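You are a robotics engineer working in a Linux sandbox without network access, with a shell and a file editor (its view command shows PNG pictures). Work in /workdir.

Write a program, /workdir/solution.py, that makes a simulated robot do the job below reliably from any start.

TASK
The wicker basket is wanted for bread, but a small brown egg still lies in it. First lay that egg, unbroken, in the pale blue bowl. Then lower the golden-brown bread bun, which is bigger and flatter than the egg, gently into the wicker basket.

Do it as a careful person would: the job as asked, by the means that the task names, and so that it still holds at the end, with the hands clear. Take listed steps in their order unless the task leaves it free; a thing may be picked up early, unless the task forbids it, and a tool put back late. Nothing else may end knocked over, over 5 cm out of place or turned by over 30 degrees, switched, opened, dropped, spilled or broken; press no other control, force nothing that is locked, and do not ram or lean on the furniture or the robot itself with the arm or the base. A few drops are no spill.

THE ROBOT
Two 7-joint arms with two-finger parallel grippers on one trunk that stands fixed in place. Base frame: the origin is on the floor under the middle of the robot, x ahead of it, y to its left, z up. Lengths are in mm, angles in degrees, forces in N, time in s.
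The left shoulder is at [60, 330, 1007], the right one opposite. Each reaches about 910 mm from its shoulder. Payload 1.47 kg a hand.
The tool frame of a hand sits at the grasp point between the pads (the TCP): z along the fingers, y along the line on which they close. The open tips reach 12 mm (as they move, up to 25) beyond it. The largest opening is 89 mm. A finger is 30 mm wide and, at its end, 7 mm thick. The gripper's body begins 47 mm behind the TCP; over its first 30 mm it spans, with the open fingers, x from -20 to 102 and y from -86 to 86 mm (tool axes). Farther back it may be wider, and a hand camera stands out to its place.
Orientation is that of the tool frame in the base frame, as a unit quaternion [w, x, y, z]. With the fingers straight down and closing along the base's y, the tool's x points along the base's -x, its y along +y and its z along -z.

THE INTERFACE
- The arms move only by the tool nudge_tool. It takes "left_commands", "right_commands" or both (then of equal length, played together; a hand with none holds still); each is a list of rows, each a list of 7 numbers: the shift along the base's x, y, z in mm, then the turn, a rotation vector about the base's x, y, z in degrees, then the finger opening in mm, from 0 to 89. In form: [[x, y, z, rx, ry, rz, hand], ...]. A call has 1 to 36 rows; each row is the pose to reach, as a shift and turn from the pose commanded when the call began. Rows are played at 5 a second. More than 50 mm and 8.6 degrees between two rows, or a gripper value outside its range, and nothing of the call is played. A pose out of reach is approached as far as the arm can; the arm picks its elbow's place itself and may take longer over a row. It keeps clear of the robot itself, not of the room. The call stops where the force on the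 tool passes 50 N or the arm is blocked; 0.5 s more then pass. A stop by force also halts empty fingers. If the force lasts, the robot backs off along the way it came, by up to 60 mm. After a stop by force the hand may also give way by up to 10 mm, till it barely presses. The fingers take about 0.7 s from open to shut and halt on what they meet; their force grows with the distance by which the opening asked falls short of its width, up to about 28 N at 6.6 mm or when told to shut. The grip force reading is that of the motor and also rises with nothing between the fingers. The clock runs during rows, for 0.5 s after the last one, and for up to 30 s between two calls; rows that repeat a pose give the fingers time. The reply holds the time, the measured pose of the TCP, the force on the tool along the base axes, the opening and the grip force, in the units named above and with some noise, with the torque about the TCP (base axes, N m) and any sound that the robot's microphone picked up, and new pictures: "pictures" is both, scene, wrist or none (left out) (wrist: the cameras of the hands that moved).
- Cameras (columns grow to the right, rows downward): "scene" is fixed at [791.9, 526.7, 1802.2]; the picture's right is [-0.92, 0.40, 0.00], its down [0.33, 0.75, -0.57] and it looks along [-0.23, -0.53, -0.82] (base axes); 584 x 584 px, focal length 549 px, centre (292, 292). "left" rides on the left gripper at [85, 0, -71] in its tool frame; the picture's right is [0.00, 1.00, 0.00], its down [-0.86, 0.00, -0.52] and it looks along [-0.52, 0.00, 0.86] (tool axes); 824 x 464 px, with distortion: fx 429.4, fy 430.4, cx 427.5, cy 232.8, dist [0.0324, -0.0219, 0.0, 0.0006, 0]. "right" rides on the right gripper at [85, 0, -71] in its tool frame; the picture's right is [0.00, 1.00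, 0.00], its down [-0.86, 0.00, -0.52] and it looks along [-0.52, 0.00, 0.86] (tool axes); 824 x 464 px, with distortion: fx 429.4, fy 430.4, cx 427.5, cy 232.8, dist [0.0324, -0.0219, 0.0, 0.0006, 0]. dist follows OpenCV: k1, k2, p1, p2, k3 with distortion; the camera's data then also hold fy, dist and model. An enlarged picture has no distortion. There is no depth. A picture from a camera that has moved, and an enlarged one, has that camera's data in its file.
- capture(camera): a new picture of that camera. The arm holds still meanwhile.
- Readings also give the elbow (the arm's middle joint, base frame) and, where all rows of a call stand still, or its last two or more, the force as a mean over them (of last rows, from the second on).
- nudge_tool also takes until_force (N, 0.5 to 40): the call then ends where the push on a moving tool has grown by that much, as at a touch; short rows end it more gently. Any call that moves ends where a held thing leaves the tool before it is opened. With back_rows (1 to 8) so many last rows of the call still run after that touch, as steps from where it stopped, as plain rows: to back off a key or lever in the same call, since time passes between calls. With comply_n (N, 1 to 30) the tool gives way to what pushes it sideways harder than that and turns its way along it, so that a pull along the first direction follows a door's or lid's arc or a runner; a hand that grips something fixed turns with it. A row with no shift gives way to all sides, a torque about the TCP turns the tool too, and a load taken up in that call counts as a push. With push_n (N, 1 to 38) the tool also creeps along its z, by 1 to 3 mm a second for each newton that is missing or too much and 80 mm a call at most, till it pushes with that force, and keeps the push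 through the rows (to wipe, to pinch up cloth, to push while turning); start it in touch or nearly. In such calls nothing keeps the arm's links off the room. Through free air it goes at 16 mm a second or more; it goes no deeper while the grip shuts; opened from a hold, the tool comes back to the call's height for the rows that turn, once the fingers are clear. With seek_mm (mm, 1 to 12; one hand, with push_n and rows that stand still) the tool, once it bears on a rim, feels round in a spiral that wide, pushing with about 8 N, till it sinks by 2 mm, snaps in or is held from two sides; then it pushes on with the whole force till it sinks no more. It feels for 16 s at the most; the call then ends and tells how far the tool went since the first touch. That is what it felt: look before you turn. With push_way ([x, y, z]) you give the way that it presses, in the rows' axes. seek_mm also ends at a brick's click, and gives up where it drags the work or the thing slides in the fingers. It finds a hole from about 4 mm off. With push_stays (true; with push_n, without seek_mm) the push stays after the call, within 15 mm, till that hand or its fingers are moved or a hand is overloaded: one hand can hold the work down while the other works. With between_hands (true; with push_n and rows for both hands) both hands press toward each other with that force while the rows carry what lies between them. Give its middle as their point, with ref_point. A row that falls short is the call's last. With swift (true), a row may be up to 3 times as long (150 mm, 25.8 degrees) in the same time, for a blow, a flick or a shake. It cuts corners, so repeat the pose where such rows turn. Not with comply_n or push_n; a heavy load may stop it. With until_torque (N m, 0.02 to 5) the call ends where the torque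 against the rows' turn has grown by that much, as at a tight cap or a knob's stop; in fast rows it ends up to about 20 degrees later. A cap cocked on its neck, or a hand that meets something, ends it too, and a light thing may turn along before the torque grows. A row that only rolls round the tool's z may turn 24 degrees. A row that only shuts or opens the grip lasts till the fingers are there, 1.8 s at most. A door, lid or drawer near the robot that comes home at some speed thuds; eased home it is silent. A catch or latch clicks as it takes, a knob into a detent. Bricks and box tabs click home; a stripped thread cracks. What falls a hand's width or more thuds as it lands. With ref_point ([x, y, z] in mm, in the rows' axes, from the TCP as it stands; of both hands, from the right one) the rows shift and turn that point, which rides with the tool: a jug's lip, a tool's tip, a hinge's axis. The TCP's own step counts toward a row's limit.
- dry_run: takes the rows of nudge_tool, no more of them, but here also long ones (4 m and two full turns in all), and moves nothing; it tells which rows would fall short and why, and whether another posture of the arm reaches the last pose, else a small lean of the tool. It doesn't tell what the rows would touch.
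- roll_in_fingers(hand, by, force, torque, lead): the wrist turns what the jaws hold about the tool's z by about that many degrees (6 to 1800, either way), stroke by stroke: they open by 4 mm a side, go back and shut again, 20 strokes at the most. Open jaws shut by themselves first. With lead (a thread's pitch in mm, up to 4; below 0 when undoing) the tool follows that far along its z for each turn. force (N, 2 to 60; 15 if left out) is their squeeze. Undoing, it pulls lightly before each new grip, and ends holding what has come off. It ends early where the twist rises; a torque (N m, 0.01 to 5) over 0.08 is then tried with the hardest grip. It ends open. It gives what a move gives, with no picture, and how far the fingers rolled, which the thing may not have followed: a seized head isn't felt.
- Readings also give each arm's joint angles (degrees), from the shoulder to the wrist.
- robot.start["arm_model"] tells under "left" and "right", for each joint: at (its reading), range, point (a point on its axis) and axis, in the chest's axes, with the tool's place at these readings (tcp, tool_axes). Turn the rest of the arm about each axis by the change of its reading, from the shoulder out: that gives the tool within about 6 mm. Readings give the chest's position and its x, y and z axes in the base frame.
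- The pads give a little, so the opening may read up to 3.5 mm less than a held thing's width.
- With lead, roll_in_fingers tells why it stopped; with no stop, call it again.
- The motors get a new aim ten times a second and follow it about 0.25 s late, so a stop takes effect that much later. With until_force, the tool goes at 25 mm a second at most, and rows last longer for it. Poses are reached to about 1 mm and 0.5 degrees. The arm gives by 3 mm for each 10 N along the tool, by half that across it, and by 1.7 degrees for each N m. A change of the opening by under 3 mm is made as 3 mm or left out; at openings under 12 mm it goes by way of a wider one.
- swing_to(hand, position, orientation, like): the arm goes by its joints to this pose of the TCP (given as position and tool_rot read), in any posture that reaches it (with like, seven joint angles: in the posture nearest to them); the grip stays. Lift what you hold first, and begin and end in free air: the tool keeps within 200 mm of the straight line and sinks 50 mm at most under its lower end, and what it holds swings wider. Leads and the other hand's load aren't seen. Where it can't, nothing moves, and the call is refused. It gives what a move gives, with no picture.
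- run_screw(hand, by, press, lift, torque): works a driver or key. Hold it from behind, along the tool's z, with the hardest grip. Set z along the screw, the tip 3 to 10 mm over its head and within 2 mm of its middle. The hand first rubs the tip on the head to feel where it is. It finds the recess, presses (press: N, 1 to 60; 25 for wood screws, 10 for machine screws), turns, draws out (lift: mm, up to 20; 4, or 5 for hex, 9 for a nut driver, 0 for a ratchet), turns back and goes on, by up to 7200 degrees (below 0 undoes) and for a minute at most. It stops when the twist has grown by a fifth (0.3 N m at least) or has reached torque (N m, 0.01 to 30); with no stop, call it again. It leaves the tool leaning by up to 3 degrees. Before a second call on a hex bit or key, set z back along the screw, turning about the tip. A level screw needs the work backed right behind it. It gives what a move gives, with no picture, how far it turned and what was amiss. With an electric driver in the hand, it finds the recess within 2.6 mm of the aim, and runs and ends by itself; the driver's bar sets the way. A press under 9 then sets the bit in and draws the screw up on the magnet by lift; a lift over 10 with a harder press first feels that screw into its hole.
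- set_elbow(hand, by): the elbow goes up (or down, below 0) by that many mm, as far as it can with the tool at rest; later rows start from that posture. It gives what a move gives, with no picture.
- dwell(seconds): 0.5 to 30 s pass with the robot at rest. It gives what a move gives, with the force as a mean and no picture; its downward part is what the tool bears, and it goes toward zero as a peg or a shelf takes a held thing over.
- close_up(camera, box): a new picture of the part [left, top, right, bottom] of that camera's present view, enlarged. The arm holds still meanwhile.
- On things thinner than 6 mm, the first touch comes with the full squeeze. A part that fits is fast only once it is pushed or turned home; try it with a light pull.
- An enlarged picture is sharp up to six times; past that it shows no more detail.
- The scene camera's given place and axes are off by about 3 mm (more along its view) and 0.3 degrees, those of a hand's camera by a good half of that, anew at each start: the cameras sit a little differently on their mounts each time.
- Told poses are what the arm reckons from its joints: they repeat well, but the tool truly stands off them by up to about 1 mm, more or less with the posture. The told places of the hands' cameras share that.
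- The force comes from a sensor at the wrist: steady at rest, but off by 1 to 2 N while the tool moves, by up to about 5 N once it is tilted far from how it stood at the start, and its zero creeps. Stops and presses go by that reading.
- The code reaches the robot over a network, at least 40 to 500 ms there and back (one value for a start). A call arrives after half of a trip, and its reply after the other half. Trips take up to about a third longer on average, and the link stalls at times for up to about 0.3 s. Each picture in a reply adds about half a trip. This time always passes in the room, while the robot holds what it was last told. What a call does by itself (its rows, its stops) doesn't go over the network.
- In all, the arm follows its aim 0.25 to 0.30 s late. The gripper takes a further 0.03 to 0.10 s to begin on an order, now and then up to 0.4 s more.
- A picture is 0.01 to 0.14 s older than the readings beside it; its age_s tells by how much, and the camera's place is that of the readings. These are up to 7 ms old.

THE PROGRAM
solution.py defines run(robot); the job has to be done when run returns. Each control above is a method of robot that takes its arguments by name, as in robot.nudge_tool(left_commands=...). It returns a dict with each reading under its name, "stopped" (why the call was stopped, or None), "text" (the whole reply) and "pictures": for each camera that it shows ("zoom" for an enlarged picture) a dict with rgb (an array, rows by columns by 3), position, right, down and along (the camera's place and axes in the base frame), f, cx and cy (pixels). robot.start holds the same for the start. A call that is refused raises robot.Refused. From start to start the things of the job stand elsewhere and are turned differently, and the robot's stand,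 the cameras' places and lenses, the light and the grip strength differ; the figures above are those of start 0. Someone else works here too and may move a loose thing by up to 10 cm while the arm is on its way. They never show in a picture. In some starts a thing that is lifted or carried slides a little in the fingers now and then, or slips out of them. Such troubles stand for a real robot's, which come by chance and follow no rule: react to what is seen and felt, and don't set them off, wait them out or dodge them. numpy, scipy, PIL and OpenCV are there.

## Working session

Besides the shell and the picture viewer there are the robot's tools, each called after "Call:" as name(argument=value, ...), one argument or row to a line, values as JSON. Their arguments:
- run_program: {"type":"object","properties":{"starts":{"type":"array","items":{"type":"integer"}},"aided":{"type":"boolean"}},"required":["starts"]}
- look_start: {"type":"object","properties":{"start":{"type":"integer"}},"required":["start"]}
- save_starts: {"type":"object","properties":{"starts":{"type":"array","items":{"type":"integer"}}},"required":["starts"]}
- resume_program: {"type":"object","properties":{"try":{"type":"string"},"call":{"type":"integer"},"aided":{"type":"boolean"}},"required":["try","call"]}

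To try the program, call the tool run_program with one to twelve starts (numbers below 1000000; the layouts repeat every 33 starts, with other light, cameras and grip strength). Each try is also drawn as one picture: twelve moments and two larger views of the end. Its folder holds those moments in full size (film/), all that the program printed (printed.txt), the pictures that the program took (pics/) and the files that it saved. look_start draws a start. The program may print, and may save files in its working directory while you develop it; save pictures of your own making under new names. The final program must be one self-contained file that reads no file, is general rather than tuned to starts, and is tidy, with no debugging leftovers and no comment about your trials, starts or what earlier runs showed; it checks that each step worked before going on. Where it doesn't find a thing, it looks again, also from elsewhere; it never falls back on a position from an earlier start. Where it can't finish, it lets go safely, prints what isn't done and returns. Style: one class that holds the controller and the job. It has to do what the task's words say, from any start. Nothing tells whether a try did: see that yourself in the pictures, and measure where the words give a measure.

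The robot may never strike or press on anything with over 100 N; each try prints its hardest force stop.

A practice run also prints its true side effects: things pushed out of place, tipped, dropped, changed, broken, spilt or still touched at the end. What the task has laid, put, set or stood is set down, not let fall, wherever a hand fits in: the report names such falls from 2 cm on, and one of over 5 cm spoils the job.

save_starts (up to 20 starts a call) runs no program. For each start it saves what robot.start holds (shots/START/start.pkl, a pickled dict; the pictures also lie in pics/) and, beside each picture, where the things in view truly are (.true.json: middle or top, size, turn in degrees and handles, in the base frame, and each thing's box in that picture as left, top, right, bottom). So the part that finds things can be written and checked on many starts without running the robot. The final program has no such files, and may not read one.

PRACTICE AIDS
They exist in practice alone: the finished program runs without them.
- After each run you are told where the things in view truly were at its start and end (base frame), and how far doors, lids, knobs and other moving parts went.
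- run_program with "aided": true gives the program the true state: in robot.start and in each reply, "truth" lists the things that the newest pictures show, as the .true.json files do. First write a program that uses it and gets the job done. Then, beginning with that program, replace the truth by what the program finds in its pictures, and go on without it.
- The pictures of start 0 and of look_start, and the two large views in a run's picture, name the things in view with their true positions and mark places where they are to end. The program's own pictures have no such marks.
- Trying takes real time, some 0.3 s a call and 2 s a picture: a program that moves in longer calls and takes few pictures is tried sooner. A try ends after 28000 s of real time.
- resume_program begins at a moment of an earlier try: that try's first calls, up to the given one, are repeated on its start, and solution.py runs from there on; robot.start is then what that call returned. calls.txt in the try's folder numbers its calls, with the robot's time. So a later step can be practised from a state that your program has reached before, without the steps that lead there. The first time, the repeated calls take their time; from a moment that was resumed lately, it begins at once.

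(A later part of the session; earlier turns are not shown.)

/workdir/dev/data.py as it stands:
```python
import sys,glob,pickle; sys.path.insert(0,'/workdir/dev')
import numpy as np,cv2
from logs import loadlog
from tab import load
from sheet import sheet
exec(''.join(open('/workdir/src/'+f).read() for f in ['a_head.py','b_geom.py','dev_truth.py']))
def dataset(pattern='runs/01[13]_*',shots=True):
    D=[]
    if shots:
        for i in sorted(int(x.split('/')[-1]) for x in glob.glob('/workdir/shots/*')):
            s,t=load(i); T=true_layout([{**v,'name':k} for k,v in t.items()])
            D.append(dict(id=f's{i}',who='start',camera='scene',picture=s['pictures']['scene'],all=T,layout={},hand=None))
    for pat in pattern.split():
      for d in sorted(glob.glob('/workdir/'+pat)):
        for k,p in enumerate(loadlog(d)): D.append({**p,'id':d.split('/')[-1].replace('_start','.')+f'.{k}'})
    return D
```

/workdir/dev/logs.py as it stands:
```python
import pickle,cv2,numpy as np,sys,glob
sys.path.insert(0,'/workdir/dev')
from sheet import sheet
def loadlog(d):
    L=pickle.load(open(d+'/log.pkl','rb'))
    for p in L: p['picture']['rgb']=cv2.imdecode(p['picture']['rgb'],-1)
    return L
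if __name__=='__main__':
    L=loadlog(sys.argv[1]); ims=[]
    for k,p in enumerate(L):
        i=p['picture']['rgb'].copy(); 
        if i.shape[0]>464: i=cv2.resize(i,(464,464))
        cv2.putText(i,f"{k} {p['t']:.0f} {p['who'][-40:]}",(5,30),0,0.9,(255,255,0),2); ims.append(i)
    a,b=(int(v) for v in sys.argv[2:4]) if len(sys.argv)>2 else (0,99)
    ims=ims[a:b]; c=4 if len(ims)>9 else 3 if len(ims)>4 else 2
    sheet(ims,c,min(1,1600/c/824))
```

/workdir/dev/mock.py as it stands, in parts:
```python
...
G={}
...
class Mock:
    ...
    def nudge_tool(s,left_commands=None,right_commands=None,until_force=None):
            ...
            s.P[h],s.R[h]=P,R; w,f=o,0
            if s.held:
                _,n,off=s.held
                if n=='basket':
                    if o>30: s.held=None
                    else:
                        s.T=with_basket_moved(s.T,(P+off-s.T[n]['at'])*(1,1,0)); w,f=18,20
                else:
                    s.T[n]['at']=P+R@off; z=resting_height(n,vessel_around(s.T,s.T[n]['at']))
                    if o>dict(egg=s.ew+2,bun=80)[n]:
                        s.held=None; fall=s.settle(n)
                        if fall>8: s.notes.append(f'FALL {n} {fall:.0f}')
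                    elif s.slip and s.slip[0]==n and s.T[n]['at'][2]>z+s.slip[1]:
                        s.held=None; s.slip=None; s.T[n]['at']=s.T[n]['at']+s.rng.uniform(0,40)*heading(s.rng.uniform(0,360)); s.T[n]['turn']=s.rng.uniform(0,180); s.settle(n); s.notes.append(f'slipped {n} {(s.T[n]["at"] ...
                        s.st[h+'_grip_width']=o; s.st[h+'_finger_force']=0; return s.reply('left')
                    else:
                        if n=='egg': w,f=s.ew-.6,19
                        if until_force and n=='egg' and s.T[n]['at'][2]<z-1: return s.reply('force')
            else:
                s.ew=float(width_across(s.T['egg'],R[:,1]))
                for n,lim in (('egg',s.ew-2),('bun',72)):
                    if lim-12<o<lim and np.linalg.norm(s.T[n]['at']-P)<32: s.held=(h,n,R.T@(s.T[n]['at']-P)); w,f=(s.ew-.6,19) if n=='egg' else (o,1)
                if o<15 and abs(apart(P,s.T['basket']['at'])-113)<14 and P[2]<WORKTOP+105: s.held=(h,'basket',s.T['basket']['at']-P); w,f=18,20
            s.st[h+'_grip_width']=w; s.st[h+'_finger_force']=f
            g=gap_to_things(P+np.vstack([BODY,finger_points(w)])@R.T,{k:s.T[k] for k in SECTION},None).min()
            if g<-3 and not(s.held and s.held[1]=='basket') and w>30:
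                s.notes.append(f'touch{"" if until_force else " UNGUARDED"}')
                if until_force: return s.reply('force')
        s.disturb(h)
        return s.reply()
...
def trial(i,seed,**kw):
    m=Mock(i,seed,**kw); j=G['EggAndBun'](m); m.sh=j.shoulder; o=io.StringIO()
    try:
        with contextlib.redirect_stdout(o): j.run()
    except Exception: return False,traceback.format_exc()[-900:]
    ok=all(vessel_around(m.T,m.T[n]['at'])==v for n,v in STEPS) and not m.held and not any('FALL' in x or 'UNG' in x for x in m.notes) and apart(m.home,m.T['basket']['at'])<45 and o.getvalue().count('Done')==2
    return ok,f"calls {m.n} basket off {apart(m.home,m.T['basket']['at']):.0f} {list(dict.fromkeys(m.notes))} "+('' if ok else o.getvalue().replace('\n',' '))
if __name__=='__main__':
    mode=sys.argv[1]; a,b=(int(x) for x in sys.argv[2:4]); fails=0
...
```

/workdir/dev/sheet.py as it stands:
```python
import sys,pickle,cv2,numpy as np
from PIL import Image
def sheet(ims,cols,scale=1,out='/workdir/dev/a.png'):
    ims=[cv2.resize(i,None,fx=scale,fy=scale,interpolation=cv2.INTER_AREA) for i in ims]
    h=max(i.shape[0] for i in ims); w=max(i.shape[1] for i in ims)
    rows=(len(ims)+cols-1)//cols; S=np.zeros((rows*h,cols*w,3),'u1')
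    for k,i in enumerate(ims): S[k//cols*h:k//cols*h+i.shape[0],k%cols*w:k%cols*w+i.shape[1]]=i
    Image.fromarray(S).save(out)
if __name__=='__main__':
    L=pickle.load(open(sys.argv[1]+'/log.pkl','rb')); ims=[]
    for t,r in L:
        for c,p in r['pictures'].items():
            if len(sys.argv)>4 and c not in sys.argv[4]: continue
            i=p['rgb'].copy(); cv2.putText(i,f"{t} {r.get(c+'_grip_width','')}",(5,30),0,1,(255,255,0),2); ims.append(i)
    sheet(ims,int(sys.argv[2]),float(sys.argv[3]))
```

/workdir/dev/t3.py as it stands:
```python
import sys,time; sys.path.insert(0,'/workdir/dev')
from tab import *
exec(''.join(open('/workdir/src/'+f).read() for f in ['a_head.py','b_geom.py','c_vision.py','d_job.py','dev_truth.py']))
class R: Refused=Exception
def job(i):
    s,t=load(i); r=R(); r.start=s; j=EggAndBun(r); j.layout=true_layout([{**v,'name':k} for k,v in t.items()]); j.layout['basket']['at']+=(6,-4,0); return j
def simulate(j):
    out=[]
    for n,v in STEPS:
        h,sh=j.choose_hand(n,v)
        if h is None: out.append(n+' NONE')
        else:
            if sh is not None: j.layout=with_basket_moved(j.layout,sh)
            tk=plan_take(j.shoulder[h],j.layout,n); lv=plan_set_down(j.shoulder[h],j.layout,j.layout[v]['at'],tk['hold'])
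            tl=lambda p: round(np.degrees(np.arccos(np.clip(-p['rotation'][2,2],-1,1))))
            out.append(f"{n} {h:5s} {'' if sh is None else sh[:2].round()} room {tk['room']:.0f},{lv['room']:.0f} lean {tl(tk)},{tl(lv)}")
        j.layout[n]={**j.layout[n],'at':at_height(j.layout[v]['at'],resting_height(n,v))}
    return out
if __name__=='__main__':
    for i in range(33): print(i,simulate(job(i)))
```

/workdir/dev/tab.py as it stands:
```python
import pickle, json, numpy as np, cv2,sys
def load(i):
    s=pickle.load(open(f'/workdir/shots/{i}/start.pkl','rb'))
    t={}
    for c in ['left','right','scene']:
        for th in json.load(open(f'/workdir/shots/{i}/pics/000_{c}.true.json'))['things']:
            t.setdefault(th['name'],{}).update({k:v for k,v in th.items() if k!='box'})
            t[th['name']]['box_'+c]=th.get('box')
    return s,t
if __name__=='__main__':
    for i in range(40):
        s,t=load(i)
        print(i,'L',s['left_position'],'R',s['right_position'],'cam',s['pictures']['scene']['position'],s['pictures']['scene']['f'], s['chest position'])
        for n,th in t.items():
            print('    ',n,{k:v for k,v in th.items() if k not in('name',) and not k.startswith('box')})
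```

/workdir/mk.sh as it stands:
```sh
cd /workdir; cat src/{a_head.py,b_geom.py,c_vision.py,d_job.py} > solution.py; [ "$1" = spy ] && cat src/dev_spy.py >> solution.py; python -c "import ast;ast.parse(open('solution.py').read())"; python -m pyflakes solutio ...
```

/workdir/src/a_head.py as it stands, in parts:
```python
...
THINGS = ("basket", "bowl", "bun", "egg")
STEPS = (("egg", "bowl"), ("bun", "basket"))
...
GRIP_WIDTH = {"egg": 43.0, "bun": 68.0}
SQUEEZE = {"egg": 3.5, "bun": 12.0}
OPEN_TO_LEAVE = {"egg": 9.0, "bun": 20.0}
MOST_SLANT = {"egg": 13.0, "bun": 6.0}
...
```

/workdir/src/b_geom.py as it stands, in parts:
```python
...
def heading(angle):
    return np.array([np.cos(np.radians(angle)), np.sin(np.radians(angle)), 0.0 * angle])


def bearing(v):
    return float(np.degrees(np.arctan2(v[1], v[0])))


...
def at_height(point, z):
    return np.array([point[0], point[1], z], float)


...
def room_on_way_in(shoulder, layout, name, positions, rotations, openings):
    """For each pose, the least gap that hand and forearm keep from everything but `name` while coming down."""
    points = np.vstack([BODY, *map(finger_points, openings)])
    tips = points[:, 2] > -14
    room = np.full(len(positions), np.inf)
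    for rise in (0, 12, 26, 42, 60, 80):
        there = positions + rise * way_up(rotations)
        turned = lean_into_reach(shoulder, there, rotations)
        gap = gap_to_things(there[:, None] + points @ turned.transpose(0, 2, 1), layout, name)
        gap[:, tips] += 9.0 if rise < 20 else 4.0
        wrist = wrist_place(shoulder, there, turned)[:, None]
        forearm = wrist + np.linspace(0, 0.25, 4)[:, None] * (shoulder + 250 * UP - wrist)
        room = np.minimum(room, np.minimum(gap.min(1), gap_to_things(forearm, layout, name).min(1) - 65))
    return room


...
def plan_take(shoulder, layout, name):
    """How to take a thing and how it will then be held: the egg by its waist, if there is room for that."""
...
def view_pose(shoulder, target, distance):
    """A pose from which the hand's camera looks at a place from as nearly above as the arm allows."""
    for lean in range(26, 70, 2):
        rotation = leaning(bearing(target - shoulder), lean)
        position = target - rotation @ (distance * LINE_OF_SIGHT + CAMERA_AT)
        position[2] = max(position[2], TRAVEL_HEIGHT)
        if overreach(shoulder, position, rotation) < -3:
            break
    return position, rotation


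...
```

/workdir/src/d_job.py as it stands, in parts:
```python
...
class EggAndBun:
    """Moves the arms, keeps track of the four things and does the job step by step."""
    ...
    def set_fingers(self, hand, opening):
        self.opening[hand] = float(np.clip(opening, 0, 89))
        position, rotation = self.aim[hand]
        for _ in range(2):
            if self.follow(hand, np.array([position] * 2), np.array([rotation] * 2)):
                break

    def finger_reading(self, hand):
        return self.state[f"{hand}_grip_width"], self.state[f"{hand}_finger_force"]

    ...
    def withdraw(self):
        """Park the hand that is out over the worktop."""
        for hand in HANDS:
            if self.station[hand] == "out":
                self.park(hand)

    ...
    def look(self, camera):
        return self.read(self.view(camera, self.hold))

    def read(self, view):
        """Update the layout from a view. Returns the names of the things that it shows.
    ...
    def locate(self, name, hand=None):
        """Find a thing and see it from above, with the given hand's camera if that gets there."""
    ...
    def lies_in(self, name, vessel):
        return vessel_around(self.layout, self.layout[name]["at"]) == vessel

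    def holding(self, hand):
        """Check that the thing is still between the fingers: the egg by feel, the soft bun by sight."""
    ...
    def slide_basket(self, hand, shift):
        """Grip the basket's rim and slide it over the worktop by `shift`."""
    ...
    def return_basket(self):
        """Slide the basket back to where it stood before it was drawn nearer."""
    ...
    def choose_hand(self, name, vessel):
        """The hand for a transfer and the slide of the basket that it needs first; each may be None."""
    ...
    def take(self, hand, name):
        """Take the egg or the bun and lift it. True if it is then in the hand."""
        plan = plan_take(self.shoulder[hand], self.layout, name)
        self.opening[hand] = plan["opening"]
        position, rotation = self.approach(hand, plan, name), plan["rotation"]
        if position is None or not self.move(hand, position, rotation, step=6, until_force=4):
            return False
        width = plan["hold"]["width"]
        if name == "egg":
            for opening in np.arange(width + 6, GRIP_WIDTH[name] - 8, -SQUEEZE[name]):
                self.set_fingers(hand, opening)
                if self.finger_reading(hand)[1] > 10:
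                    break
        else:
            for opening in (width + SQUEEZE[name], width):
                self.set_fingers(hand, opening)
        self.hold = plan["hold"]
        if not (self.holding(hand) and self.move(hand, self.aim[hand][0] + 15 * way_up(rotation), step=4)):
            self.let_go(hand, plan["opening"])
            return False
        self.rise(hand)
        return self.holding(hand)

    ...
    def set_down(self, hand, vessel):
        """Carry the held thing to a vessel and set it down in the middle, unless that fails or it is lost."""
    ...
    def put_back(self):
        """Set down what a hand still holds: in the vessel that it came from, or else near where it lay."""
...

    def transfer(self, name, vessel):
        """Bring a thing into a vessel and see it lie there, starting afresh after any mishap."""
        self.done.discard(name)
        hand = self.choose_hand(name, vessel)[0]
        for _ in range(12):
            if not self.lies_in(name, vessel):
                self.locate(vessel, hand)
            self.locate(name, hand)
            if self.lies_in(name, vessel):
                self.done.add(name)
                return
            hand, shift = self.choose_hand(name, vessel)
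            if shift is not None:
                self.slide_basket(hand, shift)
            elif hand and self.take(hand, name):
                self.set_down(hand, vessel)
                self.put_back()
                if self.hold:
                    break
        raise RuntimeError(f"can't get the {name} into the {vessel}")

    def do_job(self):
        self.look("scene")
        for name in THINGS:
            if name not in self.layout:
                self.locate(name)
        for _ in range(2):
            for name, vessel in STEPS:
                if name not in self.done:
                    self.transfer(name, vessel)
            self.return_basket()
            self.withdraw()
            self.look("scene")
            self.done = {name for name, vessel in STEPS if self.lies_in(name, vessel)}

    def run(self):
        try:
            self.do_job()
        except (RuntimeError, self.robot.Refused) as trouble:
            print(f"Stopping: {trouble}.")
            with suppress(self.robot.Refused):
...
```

```bash
cd /workdir; python - <<'E'
p='/workdir/src/b_geom.py'; s=open(p).read()
s=s.replace("gap[:, tips] += 9.0 if rise < 20 else 4.0","gap[:, tips] *= 3.3 if rise < 20 else 1.3")
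s=s.replace('''the least gap that hand and forearm keep from everything but `name` while coming down."""''','''the least gap that hand and forearm keep from everything but `name` while coming down.

    The finger tips, which have to come close, need only a part of the gap that the rest needs.
    """''')
open(p,'w').write(s)
p='/workdir/src/d_job.py'; s=open(p).read()
a=s.index('        width = plan["hold"]["width"]'); b=s.index('        if not (self.holding(hand) and')
s=s[:a]+'''        self.hold = dict(plan["hold"])
        if name == "egg":
            for opening in np.arange(plan["opening"] - 5, GRIP_WIDTH[name] - 9, -SQUEEZE[name]):
                self.set_fingers(hand, opening)
                self.hold["width"], force = self.finger_reading(hand)
                if force > 10:
                    break
        else:
            for opening in (GRIP_WIDTH[name] + SQUEEZE[name], GRIP_WIDTH[name]):
                self.set_fingers(hand, opening)
'''+s[b:]
open(p,'w').write(s)
p='/workdir/src/a_head.py'; s=open(p).read()
s=s.replace('OPEN_TO_LEAVE = {"egg": 9.0,','OPEN_TO_LEAVE = {"egg": 10.0,')
open(p,'w').write(s)
p='/workdir/dev/mock.py'; s=open(p).read()
s=s.replace("traceback.format_exc()[-900:]","' '.join(traceback.format_exc().split())[-250:]").replace("o.getvalue().replace('\\n',' ')","o.getvalue().replace('\\n',' ')[:60]")
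open(p,'w').write(s)
E
cd dev; cat > t6.py <<'E'
from t3 import *
j=job(1); L=j.layout; sh=j.shoulder['right']
for d in (560,650,720):
    B=at_height(sh+d*heading(22),960); print('basket at',B[:2].round())
    for r in (30,40,50,58):
        row=[]
        for a in range(0,360,45):
            c=''
            for turn in (0,45,90,135):
                lay={'basket':{'at':B},'egg':{'at':at_height(B+r*heading(22+a),935.5),'half':(28.5,21.5),'turn':22+a+turn}}
                p=plan_take(sh,lay,'egg'); c+='.' if not p else 'wol'[int(p['hold']['width']-43)//6].upper() if p['room']>5 else 'wol'[int(p['hold']['width']-43)//6]
            row.append(c)
        print(r,row,flush=True)
E
time python t6.py
```

```text
basket at [ 579. -120.]
30 ['WWWW', 'WWWW', 'WWWW', 'WWWW', 'WWwW', 'WWWW', 'WWWW', 'WWWW']
40 ['WWWW', 'WWWW', 'WWWW', 'WWww', 'WwWw', 'WwwW', 'WWWW', 'WWWW']
50 ['Ww.w', 'WW.w', 'Ww.W', 'WW.w', 'WW.W', 'Ww.W', 'WW.w', 'Ww.W']
58 ['Ww.w', 'W..o', '....', '....', '....', '....', '....', 'Wo..']
basket at [663. -87.]
30 ['WWWW', 'WWWW', 'WWWW', 'WWWW', 'WWwW', 'WWWW', 'WWWW', 'WWWW']
40 ['WWWW', 'WWWW', 'WWWW', 'WWww', 'WwWw', 'WwwW', 'WWWW', 'WWWW']
50 ['WWoW', 'WW.W', 'Ww.w', 'Ww.w', 'WW.W', 'Ww.w', 'Ww.w', 'WW.W']
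58 ['WW.W', 'Ww.O', '....', '....', '....', '....', '....', 'WO.w']
basket at [728. -60.]
30 ['WWWW', 'WWWW', 'WWWW', 'WWWW', 'WWoW', 'WWWW', 'WWWW', 'WWWW']
40 ['WWwW', 'WWWW', 'WWWW', 'WWwo', 'Ww.w', 'WowW', 'WWWW', 'WWWW']
50 ['WWoW', 'WWoW', 'WwoW', 'Ww.o', 'WW.W', 'Wo.w', 'WWow', 'WWoW']
58 ['WWLW', 'WwLo', '....', '....', '....', '....', '....', 'WoLw']
real	1m7.895s
user	0m57.892s
sys	0m10.194s
```

```bash
cd /workdir/dev; export OMP_NUM_THREADS=1; (for m in basket egg ; do python mock.py $m 0 50; done > /tmp/m1.txt 2>&1 &  for m in slip bowl; do python mock.py $m 0 50; done > /tmp/m2.txt 2>&1; wait); cat /tmp/m1.txt /tmp/m2.txt | sed 's/np.int64//g; s/np.str_//g' | cut -c1-220
```

```text
1 1 {'move': ('basket', (180))} False calls 56 basket off 0 ['moved basket to [734. -61.]'] Stopping: can't get the egg into the bowl. Not done: the egg
basket fails 1 of 50
2 2 {'move': ('egg', (400))} False 0, in inspect File "<string>", line 668, in travel File "<string>", line 657, in park File "<string>", line 636, in swing File "/workdir/dev/mock.py", line 47, in swing_to assert not s.
4 4 {'move': ('egg', (250))} False 0, in inspect File "<string>", line 668, in travel File "<string>", line 657, in park File "<string>", line 636, in swing File "/workdir/dev/mock.py", line 47, in swing_to assert not s.
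5 5 {'move': ('egg', (250))} False 0, in inspect File "<string>", line 668, in travel File "<string>", line 657, in park File "<string>", line 636, in swing File "/workdir/dev/mock.py", line 47, in swing_to assert not s.
7 7 {'move': ('egg', (400))} False calls 69 basket off 0 ['moved egg to [803.  45.]'] Stopping: can't get the egg into the bowl. Not done: the egg
19 19 {'move': ('egg', (250))} False 0, in inspect File "<string>", line 668, in travel File "<string>", line 657, in park File "<string>", line 636, in swing File "/workdir/dev/mock.py", line 47, in swing_to assert not 
21 21 {'move': ('egg', (180))} False 680, in hover File "<string>", line 668, in travel File "<string>", line 657, in park File "<string>", line 636, in swing File "/workdir/dev/mock.py", line 47, in swing_to assert not 
23 23 {'move': ('egg', (130))} False 680, in hover File "<string>", line 668, in travel File "<string>", line 657, in park File "<string>", line 636, in swing File "/workdir/dev/mock.py", line 47, in swing_to assert not 
31 31 {'move': ('egg', (250))} False 0, in inspect File "<string>", line 668, in travel File "<string>", line 657, in park File "<string>", line 636, in swing File "/workdir/dev/mock.py", line 47, in swing_to assert not 
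32 32 {'move': ('egg', (400))} False , in do_job File "<string>", line 664, in withdraw File "<string>", line 657, in park File "<string>", line 636, in swing File "/workdir/dev/mock.py", line 47, in swing_to assert not 
34 1 {'move': ('egg', (130))} False calls 30 basket off 0 ['moved egg to [669. -40.]'] Stopping: can't get the egg into the bowl. Not done: the egg
35 2 {'move': ('egg', (130))} False 0, in inspect File "<string>", line 668, in travel File "<string>", line 657, in park File "<string>", line 636, in swing File "/workdir/dev/mock.py", line 47, in swing_to assert not s
47 14 {'move': ('egg', (130))} False 680, in hover File "<string>", line 668, in travel File "<string>", line 657, in park File "<string>", line 636, in swing File "/workdir/dev/mock.py", line 47, in swing_to assert not 
egg fails 12 of 50
21 21 {'slip': (('egg'), (115))} False 680, in hover File "<string>", line 668, in travel File "<string>", line 657, in park File "<string>", line 636, in swing File "/workdir/dev/mock.py", line 47, in swing_to assert no
30 30 {'slip': (('egg'), (5))} False calls 76 basket off 0 ['slipped egg [-37.  45.]'] Stopping: can't get the egg into the bowl. Not done: the egg
34 1 {'slip': (('egg'), (5))} False 0, in inspect File "<string>", line 668, in travel File "<string>", line 657, in park File "<string>", line 636, in swing File "/workdir/dev/mock.py", line 47, in swing_to assert not s
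35 2 {'slip': (('egg'), (20))} False 0, in inspect File "<string>", line 668, in travel File "<string>", line 657, in park File "<string>", line 636, in swing File "/workdir/dev/mock.py", line 47, in swing_to assert not 
48 15 {'slip': (('egg'), (20))} False , in do_job File "<string>", line 664, in withdraw File "<string>", line 657, in park File "<string>", line 636, in swing File "/workdir/dev/mock.py", line 47, in swing_to assert not
slip fails 5 of 50
bowl fails 0 of 50
```

```bash
cd /workdir/dev; python - <<'E'
p='mock.py'; s=open(p).read()
s=s.replace("s.T[n]['at']=P+R@off;","s.T[n]['turn']=bearing(R@s.axis); s.T[n]['at']=P+R@off;")
s=s.replace("s.held=(h,n,R.T@(s.T[n]['at']-P));","s.axis=R.T@heading(s.T[n]['turn']); s.held=(h,n,R.T@(s.T[n]['at']-P));")
open(p,'w').write(s)
E
cat > t7.py <<'E'
from mock import *
import sys
k=int(sys.argv[2]); rng=np.random.default_rng(k); kw={'move':(sys.argv[1],rng.choice([130,180,250,400]))}
E=G['EggAndBun']
for name in ('choose_hand','take','slide_basket','approach','locate'):
    def wrap(f,name=name):
        def g(s,*a,**k):
            r=f(s,*a,**k); print(name,[x for x in a if isinstance(x,str)],r,{n:t['at'][:2].round().tolist() for n,t in s.layout.items()} if name=='choose_hand' else '',file=sys.stderr); return r
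        return g
    setattr(E,name,wrap(getattr(E,name)))
print(trial(k%33,k,**kw))
E
python t7.py basket 1 2>&1 | head -24 | cut -c1-200; export OMP_NUM_THREADS=1; (python mock.py egg 0 50 > /tmp/m1.txt 2>&1 &  python mock.py slip 0 50 > /tmp/m2.txt 2>&1; wait); cat /tmp/m1.txt /tmp/m2.txt | sed 's/np.int64//g; s/np.str_//g' | cut -c1-220
```

```text
choose_hand ['egg', 'bowl'] ('right', None) {'basket': [645.0, -83.0], 'bowl': [690.0, -325.0], 'bun': [611.0, 175.0], 'egg': [629.0, -49.0]}
locate ['bowl', 'right'] None 
locate ['egg', 'right'] None 
choose_hand ['egg', 'bowl'] ('right', None) {'basket': [644.0, -87.0], 'bowl': [688.0, -326.0], 'bun': [610.0, 176.0], 'egg': [629.0, -48.0]}
approach ['right', 'egg'] None 
take ['right', 'egg'] False 
locate ['bowl', 'right'] None 
locate ['egg', 'right'] None 
choose_hand ['egg', 'bowl'] (None, None) {'basket': [644.0, -87.0], 'bowl': [688.0, -327.0], 'bun': [609.0, 175.0], 'egg': [721.0, -27.0]}
locate ['bowl'] None 
locate ['egg'] None 
choose_hand ['egg', 'bowl'] (None, None) {'basket': [644.0, -87.0], 'bowl': [686.0, -326.0], 'bun': [610.0, 173.0], 'egg': [721.0, -26.0]}
locate ['bowl'] None 
locate ['egg'] None 
choose_hand ['egg', 'bowl'] (None, None) {'basket': [644.0, -87.0], 'bowl': [687.0, -326.0], 'bun': [611.0, 175.0], 'egg': [720.0, -27.0]}
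locate ['bowl'] None 
locate ['egg'] None 
choose_hand ['egg', 'bowl'] (None, None) {'basket': [644.0, -87.0], 'bowl': [689.0, -326.0], 'bun': [608.0, 176.0], 'egg': [720.0, -27.0]}
locate ['bowl'] None 
locate ['egg'] None 
choose_hand ['egg', 'bowl'] ('right', array([-14.46193354, -20.39246131,  -0.        ])) {'basket': [644.0, -87.0], 'bowl': [685.0, -325.0], 'bun': [609.0, 173.0], 'egg': [719.0, -27.0]}
approach ['right', 'basket'] None 
slide_basket ['right'] None 
locate ['bowl', 'right'] None 
7 7 {'move': ('egg', (400))} False calls 69 basket off 0 ['moved egg to [803.  45.]'] Stopping: can't get the egg into the bowl. Not done: the egg
34 1 {'move': ('egg', (130))} False calls 30 basket off 0 ['moved egg to [669. -40.]'] Stopping: can't get the egg into the bowl. Not done: the egg
egg fails 2 of 50
30 30 {'slip': (('egg'), (5))} False calls 76 basket off 0 ['slipped egg [-37.  45.]'] Stopping: can't get the egg into the bowl. Not done: the egg
slip fails 1 of 50
```

```bash
cd /workdir; python - <<'E'
p='/workdir/src/d_job.py'; s=open(p).read()
a=s.index('    def transfer(self')
s=s[:a]+'''    def transfer(self, name, vessel):
        """Bring a thing into a vessel and see it lie there, starting afresh after any mishap."""
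        hand = self.choose_hand(name, vessel)[0]
        for _ in range(12):
            for thing in [name] if self.lies_in(name, vessel) else dict.fromkeys([vessel, "basket", name]):
                self.locate(thing, hand)
            if self.lies_in(name, vessel):
                self.done.add(name)
                return
            hand, shift = self.choose_hand(name, vessel)
            if shift is not None:
                self.slide_basket(hand, shift)
            elif hand and self.take(hand, name):
                self.set_down(hand, vessel)
                self.put_back()
                if self.hold:
                    break
        raise RuntimeError(f"can't get the {name} into the {vessel}")

    def do_job(self):
        self.look("scene")
        for name in THINGS:
            if name not in self.layout:
                self.locate(name)
        for _ in range(2):
            for name, vessel in STEPS:
                if name not in self.done:
                    self.transfer(name, vessel)
            self.return_basket()
            self.withdraw()
            self.look("scene")
            self.done = {name for name, vessel in STEPS if self.lies_in(name, vessel)}
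            if len(self.done) == len(STEPS):
                return

    def give_up(self):
        """Leave things safe and tidy when the job can't be finished."""
        for step in (self.put_back, self.return_basket, self.withdraw):
            with suppress(RuntimeError, self.robot.Refused):
                step()
            if self.hold:
                print(f"The {self.hold['name']} is still in the hand: there was no safe place to let go of it.")
                return

    def run(self):
        try:
            self.do_job()
        except (RuntimeError, self.robot.Refused) as trouble:
            print(f"Stopping: {trouble}.")
            self.give_up()
        for name, vessel in STEPS:
            print(f"Done: the {name} lies in the {vessel}." if name in self.done else
                  f"Not done: the {name} was not seen to lie in the {vessel}.")
        if np.linalg.norm(self.basket_moved) > 45:
            print("Not done: the basket is not back where it stood.")


def run(robot):
    EggAndBun(robot).run()
'''
open(p,'w').write(s)
E
for d in runs/013_*; do echo $d $(grep "in hand" $d/printed.txt | tail -6 | sed -E 's/ +in hand//; s/planned.*//' | tr -s ' ' | tr '\n' ' ') $(grep "in hand" $d/printed.txt | tail -1 | sed 's/.*planned//'); done
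cd dev; export OMP_NUM_THREADS=1; (python mock.py basket 0 66 > /tmp/m1.txt 2>&1 &  python mock.py bun 0 66 > /tmp/m2.txt 2>&1; wait); cat /tmp/m1.txt /tmp/m2.txt | sed 's/np.int64//g; s/np.str_//g' | cut -c1-220
```

```text
runs/013_start10 [-4.7 0.5 10.5] [-7.3 0.5 14.2] [-8.4 1.1 14.9] [-8.9 0.3 15.2] [-8.9 0.3 15.2] [-7.1 0.1 8.6] [-5.9 -0. 7.8]
runs/013_start12 [-1.3 -0.6 4.6] [-1.4 -0.5 9.4] [-1.6 0.3 12. ] [-2.5 -0. 11.7] [-2.5 -0. 11.7] [ 1.3 -0.1 6.5] [-0.5 -0. 4.8]
runs/013_start14 [-7.8 1.4 10.6] [-11.5 1.4 13.5] [-11.9 1.5 13.5] [-11.4 0.3 14.4] [-11.4 0.3 14.4] [-10.9 0.7 6.5] [-8.4 -0. 8.7]
runs/013_start15 [-4.6 -0.1 9.9] [-6.9 -1.3 13.6] [-8. -0.8 14.2] [-7.8 -1. 15.2] [-7.8 -1. 15.2] [-6.9 -0.9 7.9] [-5.4 -0. 8. ]
runs/013_start17 [-2.8 0. 10. ] [-4.4 -0.2 13.4] [-5.1 0.2 15.8] [-5.5 -0.3 15.6] [-5.5 -0.3 15.6] [-3. 0.2 9.1] [-4.1 -0. 7.9]
runs/013_start18 [-0.4 -0.4 5.8] [ 0.5 0.3 10.8] [ 0. -0.4 12.1] [ 0.4 0.3 12.1] [ 0.4 0.3 12.1] [1.8 0.4 5.3] [-0. -0. 4.]
runs/013_start19 [-2.3 -0.9 7.8] [-3.1 -1.1 12.2] [-3.4 -0.3 13. ] [-3.5 -0.6 13.9] [-3.5 -0.6 13.9] [-1.2 -1. 8.1] [-2.1 -0. 6.6]
runs/013_start20 [-7.7 -0.5 8.4] [-9.7 -0.9 11.9] [-10.7 -0.3 13.3] [-10.5 -0.8 14.1] [-10.5 -0.8 14.1] [-9.1 -1. 6.4] [-7.1 -0. 6.7]
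runs/013_start27 [-3.3 0.9 9.6] [-5.5 0.8 14.3] [-6.3 1.2 16.5] [-6.8 -0.1 17.8] [-6.8 -0.1 17.8] [-3.4 0.8 9.4] [-4.1 -0. 7.9]
runs/013_start28 [-3.5 0.8 9.1] [-5.1 1.8 13. ] [-5.8 1.8 13.8] [-5.4 1.8 14.2] [-5.4 1.8 14.2] [-5.1 1.5 8.2] [-4.5 -0. 8. ]
runs/013_start3 [-2.1 -0.7 9.6] [-3.3 0.4 14.2] [-4.1 0.1 15.8] [-3.7 0.3 15.9] [-3.7 0.3 15.9] [-3.5 -0.2 8.8] [-3.1 -0. 7.4]
runs/013_start32 [-7.6 -0.7 12.1] [-10.9 -0.3 15.2] [-12.4 -0.5 17.8] [-11.4 -0.6 18. ] [-11.4 -0.6 18. ] [-9.7 -1. 8.2] [-8.1 -0. 9. ]
61 28 {'move': ('basket', (180))} False calls 72 basket off 96 ['moved basket to [828. 114.]'] Done: the egg lies in the bowl. Done: the bun lies in the ba
basket fails 1 of 66
bun fails 0 of 66
```

```bash
cd /workdir; cat dev/e_bun.py | head -50; for d in runs/00[3-9]* runs/012*; do echo "== $d $(wc -l < $d/printed.txt)"; done; tail -40 runs/012_start1/printed.txt | cut -c1-200
```

```text
def run(robot):
    global find_things, bun_in_fingers
    spy=Spy(robot)
    find_things=lambda picture,names,layout,hand: {n:spy.truth[n] for n in names if n in spy.seen}
    j=spy.job=EggAndBun(spy)
    def tr():
        t=true_layout(j.state['truth'])['bun']; P,R=j.pose(h); c=np.array(t['raw']['corners'])
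        return t['at'], np.round(R.T@(t['at']-P),1), np.linalg.norm(c[0]-c[2]).round(1),np.linalg.norm(c[1]-c[3]).round(1)
    try:
        j.layout=dict(spy.truth); h='left'
        R=leaning(0,0)
        for w,over in [(71,10),(71,15),(68,15),(65,15),(62,15),(58,15),(54,15)]:
            at=j.layout['bun']['at']
            p=at_height(at,929-over+tip_reach(w))
            j.opening[h]=89
            if j.place[h]!='out': j.hover(h,p,R)
            j.move(h,p+45*UP,R,step=15); j.look(h)
            j.move(h,p,R,step=10)
            j.set_fingers(h,80); j.set_fingers(h,w); j.look(h); print('## w',w,over,'gripped',tr(), j.finger_reading(h))
            j.move(h,p+25*UP,R,step=5); j.look(h); print('## lifted',tr(), j.finger_reading(h))
            j.state=spy.r.dwell(seconds=12); j.look(h); print('## dwelt',tr(), j.finger_reading(h),j.state['left_mean force'])
            j.move(h,p+2*UP,R,step=5); j.set_fingers(h,89); j.move(h,p+45*UP,R,step=15); j.look(h); print('## left',tr())
    finally: dump(spy)
== runs/003_start0 74
== runs/004_start0 35
== runs/005_start0 72
== runs/006_start0 75
== runs/007_start0 29
== runs/008_start0 12
== runs/009_start0 45
== runs/012_start1 87
138.6 move l [608.4, 176.7, 936.5] F[-0.1, -0.4, 0.4] w65.2 f0.4  
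140.3 set_fingers l [608.4, 176.7, 936.5] F[0.0, -0.5, 0.0] w88.8 f0.1  
142.4 move l [608.1, 177.0, 979.3] F[-0.1, -0.5, -0.3] w88.8 f0.0  
## left (array([609., 178., 929.]), array([ 0.8, -0.9, 50.3]), np.float64(78.6), np.float64(83.9))
144.6 move l [609.0, 177.5, 980.1] F[0.0, -0.4, -0.1] w88.8 f0.0  
147.9 move l [608.7, 177.4, 935.1] F[-0.2, -0.3, -0.1] w88.8 f0.1  
149.8 set_fingers l [608.7, 177.4, 935.3] F[-0.2, -0.4, 0.0] w80.0 f0.0  
151.7 set_fingers l [608.7, 177.4, 935.4] F[-0.1, -0.5, 0.2] w62.4 f1.7  
## w 62 15 gripped (array([609., 178., 928.]), array([ 0.3, -0.6,  7.4]), np.float64(82.6), np.float64(79.2)) (62.4, 1.7)
155.0 move l [608.4, 177.8, 959.9] F[-0.1, -0.4, -0.7] w62.4 f0.8  
## lifted (array([609., 179., 949.]), array([ 0.6, -1.2, 10.9]), np.float64(83.2), np.float64(79.2)) (62.4, 0.8)
## dwelt (array([609., 179., 947.]), array([ 0.6, -1.2, 12.7]), np.float64(83.2), np.float64(79.2)) (62.0, 1.2) [-0.05, -0.39, -0.71]
171.6 move l [609.0, 177.4, 937.0] F[-0.4, -0.3, 0.6] w62.4 f0.6  
173.3 set_fingers l [609.0, 177.4, 937.0] F[-0.3, -0.3, 0.0] w88.8 f0.1  
175.4 move l [608.3, 177.4, 979.9] F[0.0, -0.6, -0.5] w88.8 f0.1  
## left (array([609., 179., 929.]), array([ 0.7, -1.5, 50.9]), np.float64(78.5), np.float64(83.3))
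177.5 move l [608.8, 178.4, 980.6] F[-0.2, -0.3, -0.1] w88.8 f0.2  
180.8 move l [608.4, 178.8, 935.3] F[-0.3, -0.3, 0.2] w88.8 f0.0  
182.6 set_fingers l [608.5, 178.8, 935.5] F[-0.3, -0.4, 0.2] w80.0 f0.0  
184.3 set_fingers l [608.5, 178.7, 935.7] F[-0.4, -0.6, 0.4] w58.4 f1.4  
## w 58 15 gripped (array([609., 179., 928.]), array([ 0.5, -0.3,  7.7]), np.float64(82.8), np.float64(79.2)) (58.4, 1.4)
187.6 move l [608.2, 178.7, 960.2] F[-0.4, -0.7, -0.9] w58.4 f0.7  
## lifted (array([609., 180., 949.]), array([ 0.8, -1.3, 11.2]), np.float64(82.8), np.float64(79.2)) (58.4, 0.7)
## dwelt (array([609., 180., 946.]), array([ 0.8, -1.3, 14.1]), np.float64(82.2), np.float64(79.2)) (58.4, 1.0) [-0.26, -0.54, -0.65]
204.2 move l [608.8, 178.5, 937.9] F[-0.3, -0.4, 0.7] w58.4 f1.7  
206.1 set_fingers l [608.8, 178.5, 937.9] F[-0.2, -0.5, 0.1] w88.8 f0.1  
208.3 move l [608.5, 178.7, 980.4] F[-0.4, -0.4, -0.5] w88.8 f0.1  
## left (array([609., 180., 929.]), array([ 0.5, -1.2, 51.4]), np.float64(79.2), np.float64(84.0))
210.4 move l [608.7, 179.9, 981.4] F[-0.1, -0.4, -0.3] w88.8 f0.0  
213.6 move l [608.6, 179.7, 935.9] F[-0.1, -0.4, 0.1] w88.8 f0.1  
215.8 set_fingers l [608.6, 179.7, 936.0] F[-0.1, -0.5, 0.1] w80.0 f0.0  
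217.7 set_fingers l [608.6, 179.6, 936.2] F[0.0, -0.6, 0.4] w54.8 f2.3  
## w 54 15 gripped (array([609., 180., 928.]), array([ 0.4, -0.4,  8.2]), np.float64(82.9), np.float64(79.2)) (54.8, 2.3)
221.0 move l [608.3, 179.8, 961.5] F[-0.1, -0.7, -0.6] w54.5 f2.4  
## lifted (array([609., 181., 950.]), array([ 0.7, -1.2, 11.5]), np.float64(82.8), np.float64(79.2)) (54.5, 2.4)
## dwelt (array([608., 181., 947.]), array([-0.3, -1.2, 14.3]), np.float64(82.0), np.float64(79.2)) (54.5, 0.8) [-0.15, -0.5, -0.73]
237.7 move l [608.7, 179.7, 938.5] F[-0.2, -0.6, 0.9] w54.5 f1.9  
239.6 set_fingers l [608.7, 179.7, 938.5] F[-0.2, -0.5, 0.0] w88.4 f0.0  
241.8 move l [608.2, 179.9, 981.1] F[0.0, -0.4, 0.2] w88.4 f0.2  
## left (array([609., 181., 929.]), array([ 0.8, -1. , 52.1]), np.float64(79.3), np.float64(83.9))
```

```bash
cd /workdir; grep "##" runs/012_start1/printed.txt | sed 's/np.float64//g; s/array//g' | cut -c1-130; grep -n -i "side\|dent" runs/012_start1/*.txt | head
```

```text
## w 71 10 gripped (([610., 174., 928.]), ([ 0.5, -0.4,  9.2]), (83.0), (79.3)) (71.2, 0.8)
## lifted (([609., 175., 949.]), ([-0.5, -1.3, 13.7]), (83.0), (79.2)) (70.8, 0.2)
## dwelt (([609., 175., 947.]), ([-0.4, -1.3, 15.6]), (83.0), (79.2)) (70.8, 0.2) [-0.07, 0.03, -0.14]
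## left (([609., 175., 929.]), ([-0.4, -1.3, 53.4]), (84.2), (78.5))
## w 71 15 gripped (([609., 175., 929.]), ([ 0.4, -0.5,  3.7]), (82.8), (78.5)) (71.2, 0.6)
## lifted (([609., 176., 949.]), ([ 0.7, -1.3,  8.9]), (83.5), (79.2)) (70.8, 0.1)
## dwelt (([609., 176., 948.]), ([ 0.7, -1.2,  9.7]), (83.7), (79.2)) (70.8, 0.7) [-0.03, -0.11, -0.43]
## left (([609., 176., 929.]), ([ 0.6, -0.8, 48.7]), (83.5), (79.2))
## w 68 15 gripped (([609., 176., 928.]), ([ 0.5, -0.5,  5.6]), (83.1), (79.2)) (68.0, 0.6)
## lifted (([609., 177., 949.]), ([ 0.5, -1.2,  9.6]), (83.1), (79.2)) (68.0, 0.5)
## dwelt (([609., 177., 948.]), ([ 0.7, -1.2, 10.2]), (83.1), (78.5)) (68.0, 0.1) [-0.18, -0.55, -0.52]
## left (([609., 177., 929.]), ([ 0.5, -1.5, 49.3]), (83.5), (78.5))
## w 65 15 gripped (([609., 177., 928.]), ([ 0.9, -0.3,  6. ]), (83.3), (80.0)) (65.2, 0.9)
## lifted (([608., 178., 949.]), ([-0.1, -1.2, 10.1]), (83.2), (79.2)) (65.2, 0.3)
## dwelt (([608., 178., 948.]), ([-0.1, -1.2, 11. ]), (83.2), (79.2)) (65.2, 0.5) [-0.22, -0.44, -0.63]
## left (([609., 178., 929.]), ([ 0.8, -0.9, 50.3]), (78.6), (83.9))
## w 62 15 gripped (([609., 178., 928.]), ([ 0.3, -0.6,  7.4]), (82.6), (79.2)) (62.4, 1.7)
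## lifted (([609., 179., 949.]), ([ 0.6, -1.2, 10.9]), (83.2), (79.2)) (62.4, 0.8)
## dwelt (([609., 179., 947.]), ([ 0.6, -1.2, 12.7]), (83.2), (79.2)) (62.0, 1.2) [-0.05, -0.39, -0.71]
## left (([609., 179., 929.]), ([ 0.7, -1.5, 50.9]), (78.5), (83.3))
## w 58 15 gripped (([609., 179., 928.]), ([ 0.5, -0.3,  7.7]), (82.8), (79.2)) (58.4, 1.4)
## lifted (([609., 180., 949.]), ([ 0.8, -1.3, 11.2]), (82.8), (79.2)) (58.4, 0.7)
## dwelt (([609., 180., 946.]), ([ 0.8, -1.3, 14.1]), (82.2), (79.2)) (58.4, 1.0) [-0.26, -0.54, -0.65]
## left (([609., 180., 929.]), ([ 0.5, -1.2, 51.4]), (79.2), (84.0))
## w 54 15 gripped (([609., 180., 928.]), ([ 0.4, -0.4,  8.2]), (82.9), (79.2)) (54.8, 2.3)
## lifted (([609., 181., 950.]), ([ 0.7, -1.2, 11.5]), (82.8), (79.2)) (54.5, 2.4)
## dwelt (([608., 181., 947.]), ([-0.3, -1.2, 14.3]), (82.0), (79.2)) (54.5, 0.8) [-0.15, -0.5, -0.73]
## left (([609., 181., 929.]), ([ 0.8, -1. , 52.1]), (79.3), (83.9))
```

```bash
cd /workdir; cat shots/*/pics/*.true.json | python -c "
import sys,json,re
seen={}
for m in re.finditer(r'\{\"name\": \"([^\"]+)\"[^}]*\}',sys.stdin.read()):
    seen.setdefault(m.group(1),[]).append(m.group(0))
for k,v in seen.items(): print(k,len(v),v[0][:260] if k not in('egg','bun','blue bowl','wicker basket') else '')
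"; cd dev; python - <<'E'
from data import *
ims=[]
for d,k in (('136',8),('136',9),('136',10),('136',11),('144',1),('160',0)):
    ims.append(loadlog('/workdir/runs/015_start'+d)[k]['picture']['rgb'][:464])
sheet(ims,3,.62)
E
```

```text
egg 120 
blue bowl 120 
bun 120 
wicker basket 120 
```

View /workdir/dev/a.png

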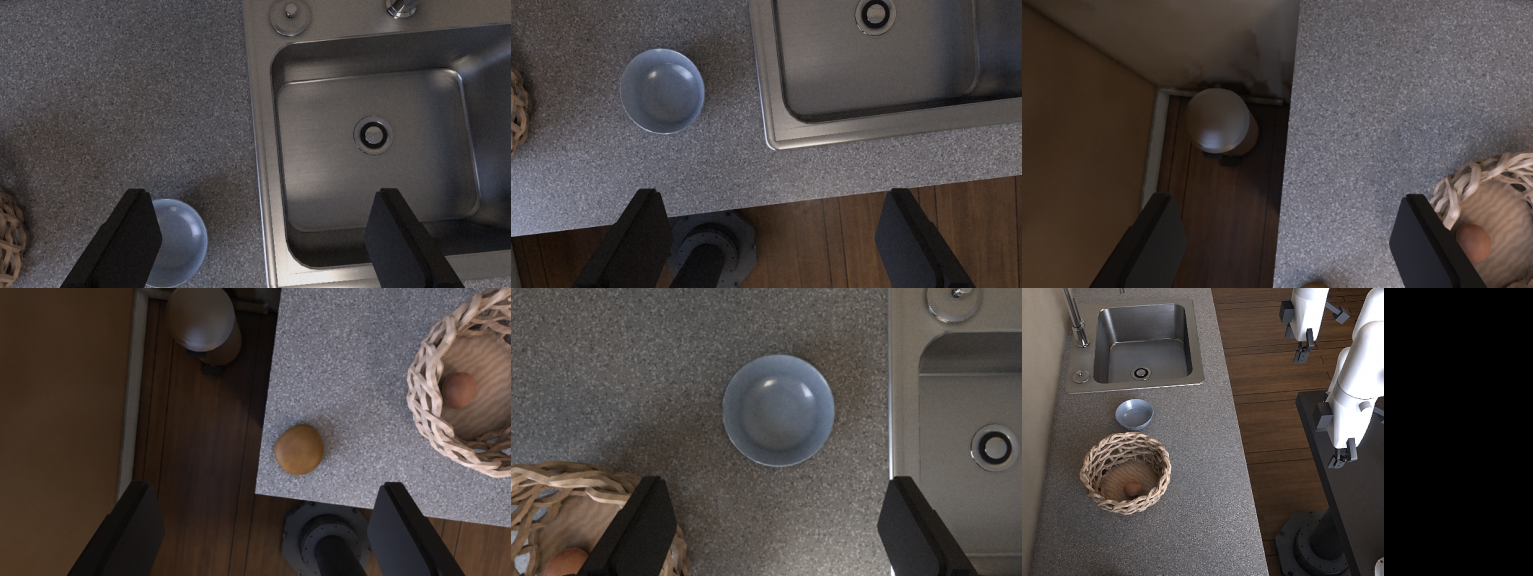

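```bash
cd /workdir; python - <<'E'
p='/workdir/src/b_geom.py'; s=open(p).read()
s=s.replace('''    for lean in range(26, 70, 2):
''','''    target = np.array([target[0], max(target[1], CLEAR_OF_TAP), target[2]])
    for lean in range(26, 70, 2):
''')
open(p,'w').write(s)
p='/workdir/src/a_head.py'; s=open(p).read()
s=s.replace('SWEEP = ','CLEAR_OF_TAP = -420.0       # no view is taken from farther right\nSWEEP = ')
open(p,'w').write(s)
E
bash mk.sh spy; cd dev; python mock.py none 19 21 v
```

```text
19 19 {} True calls 71 basket off 1 [] 
20 20 {} True calls 62 basket off 2 [] 
none fails 0 of 2
```

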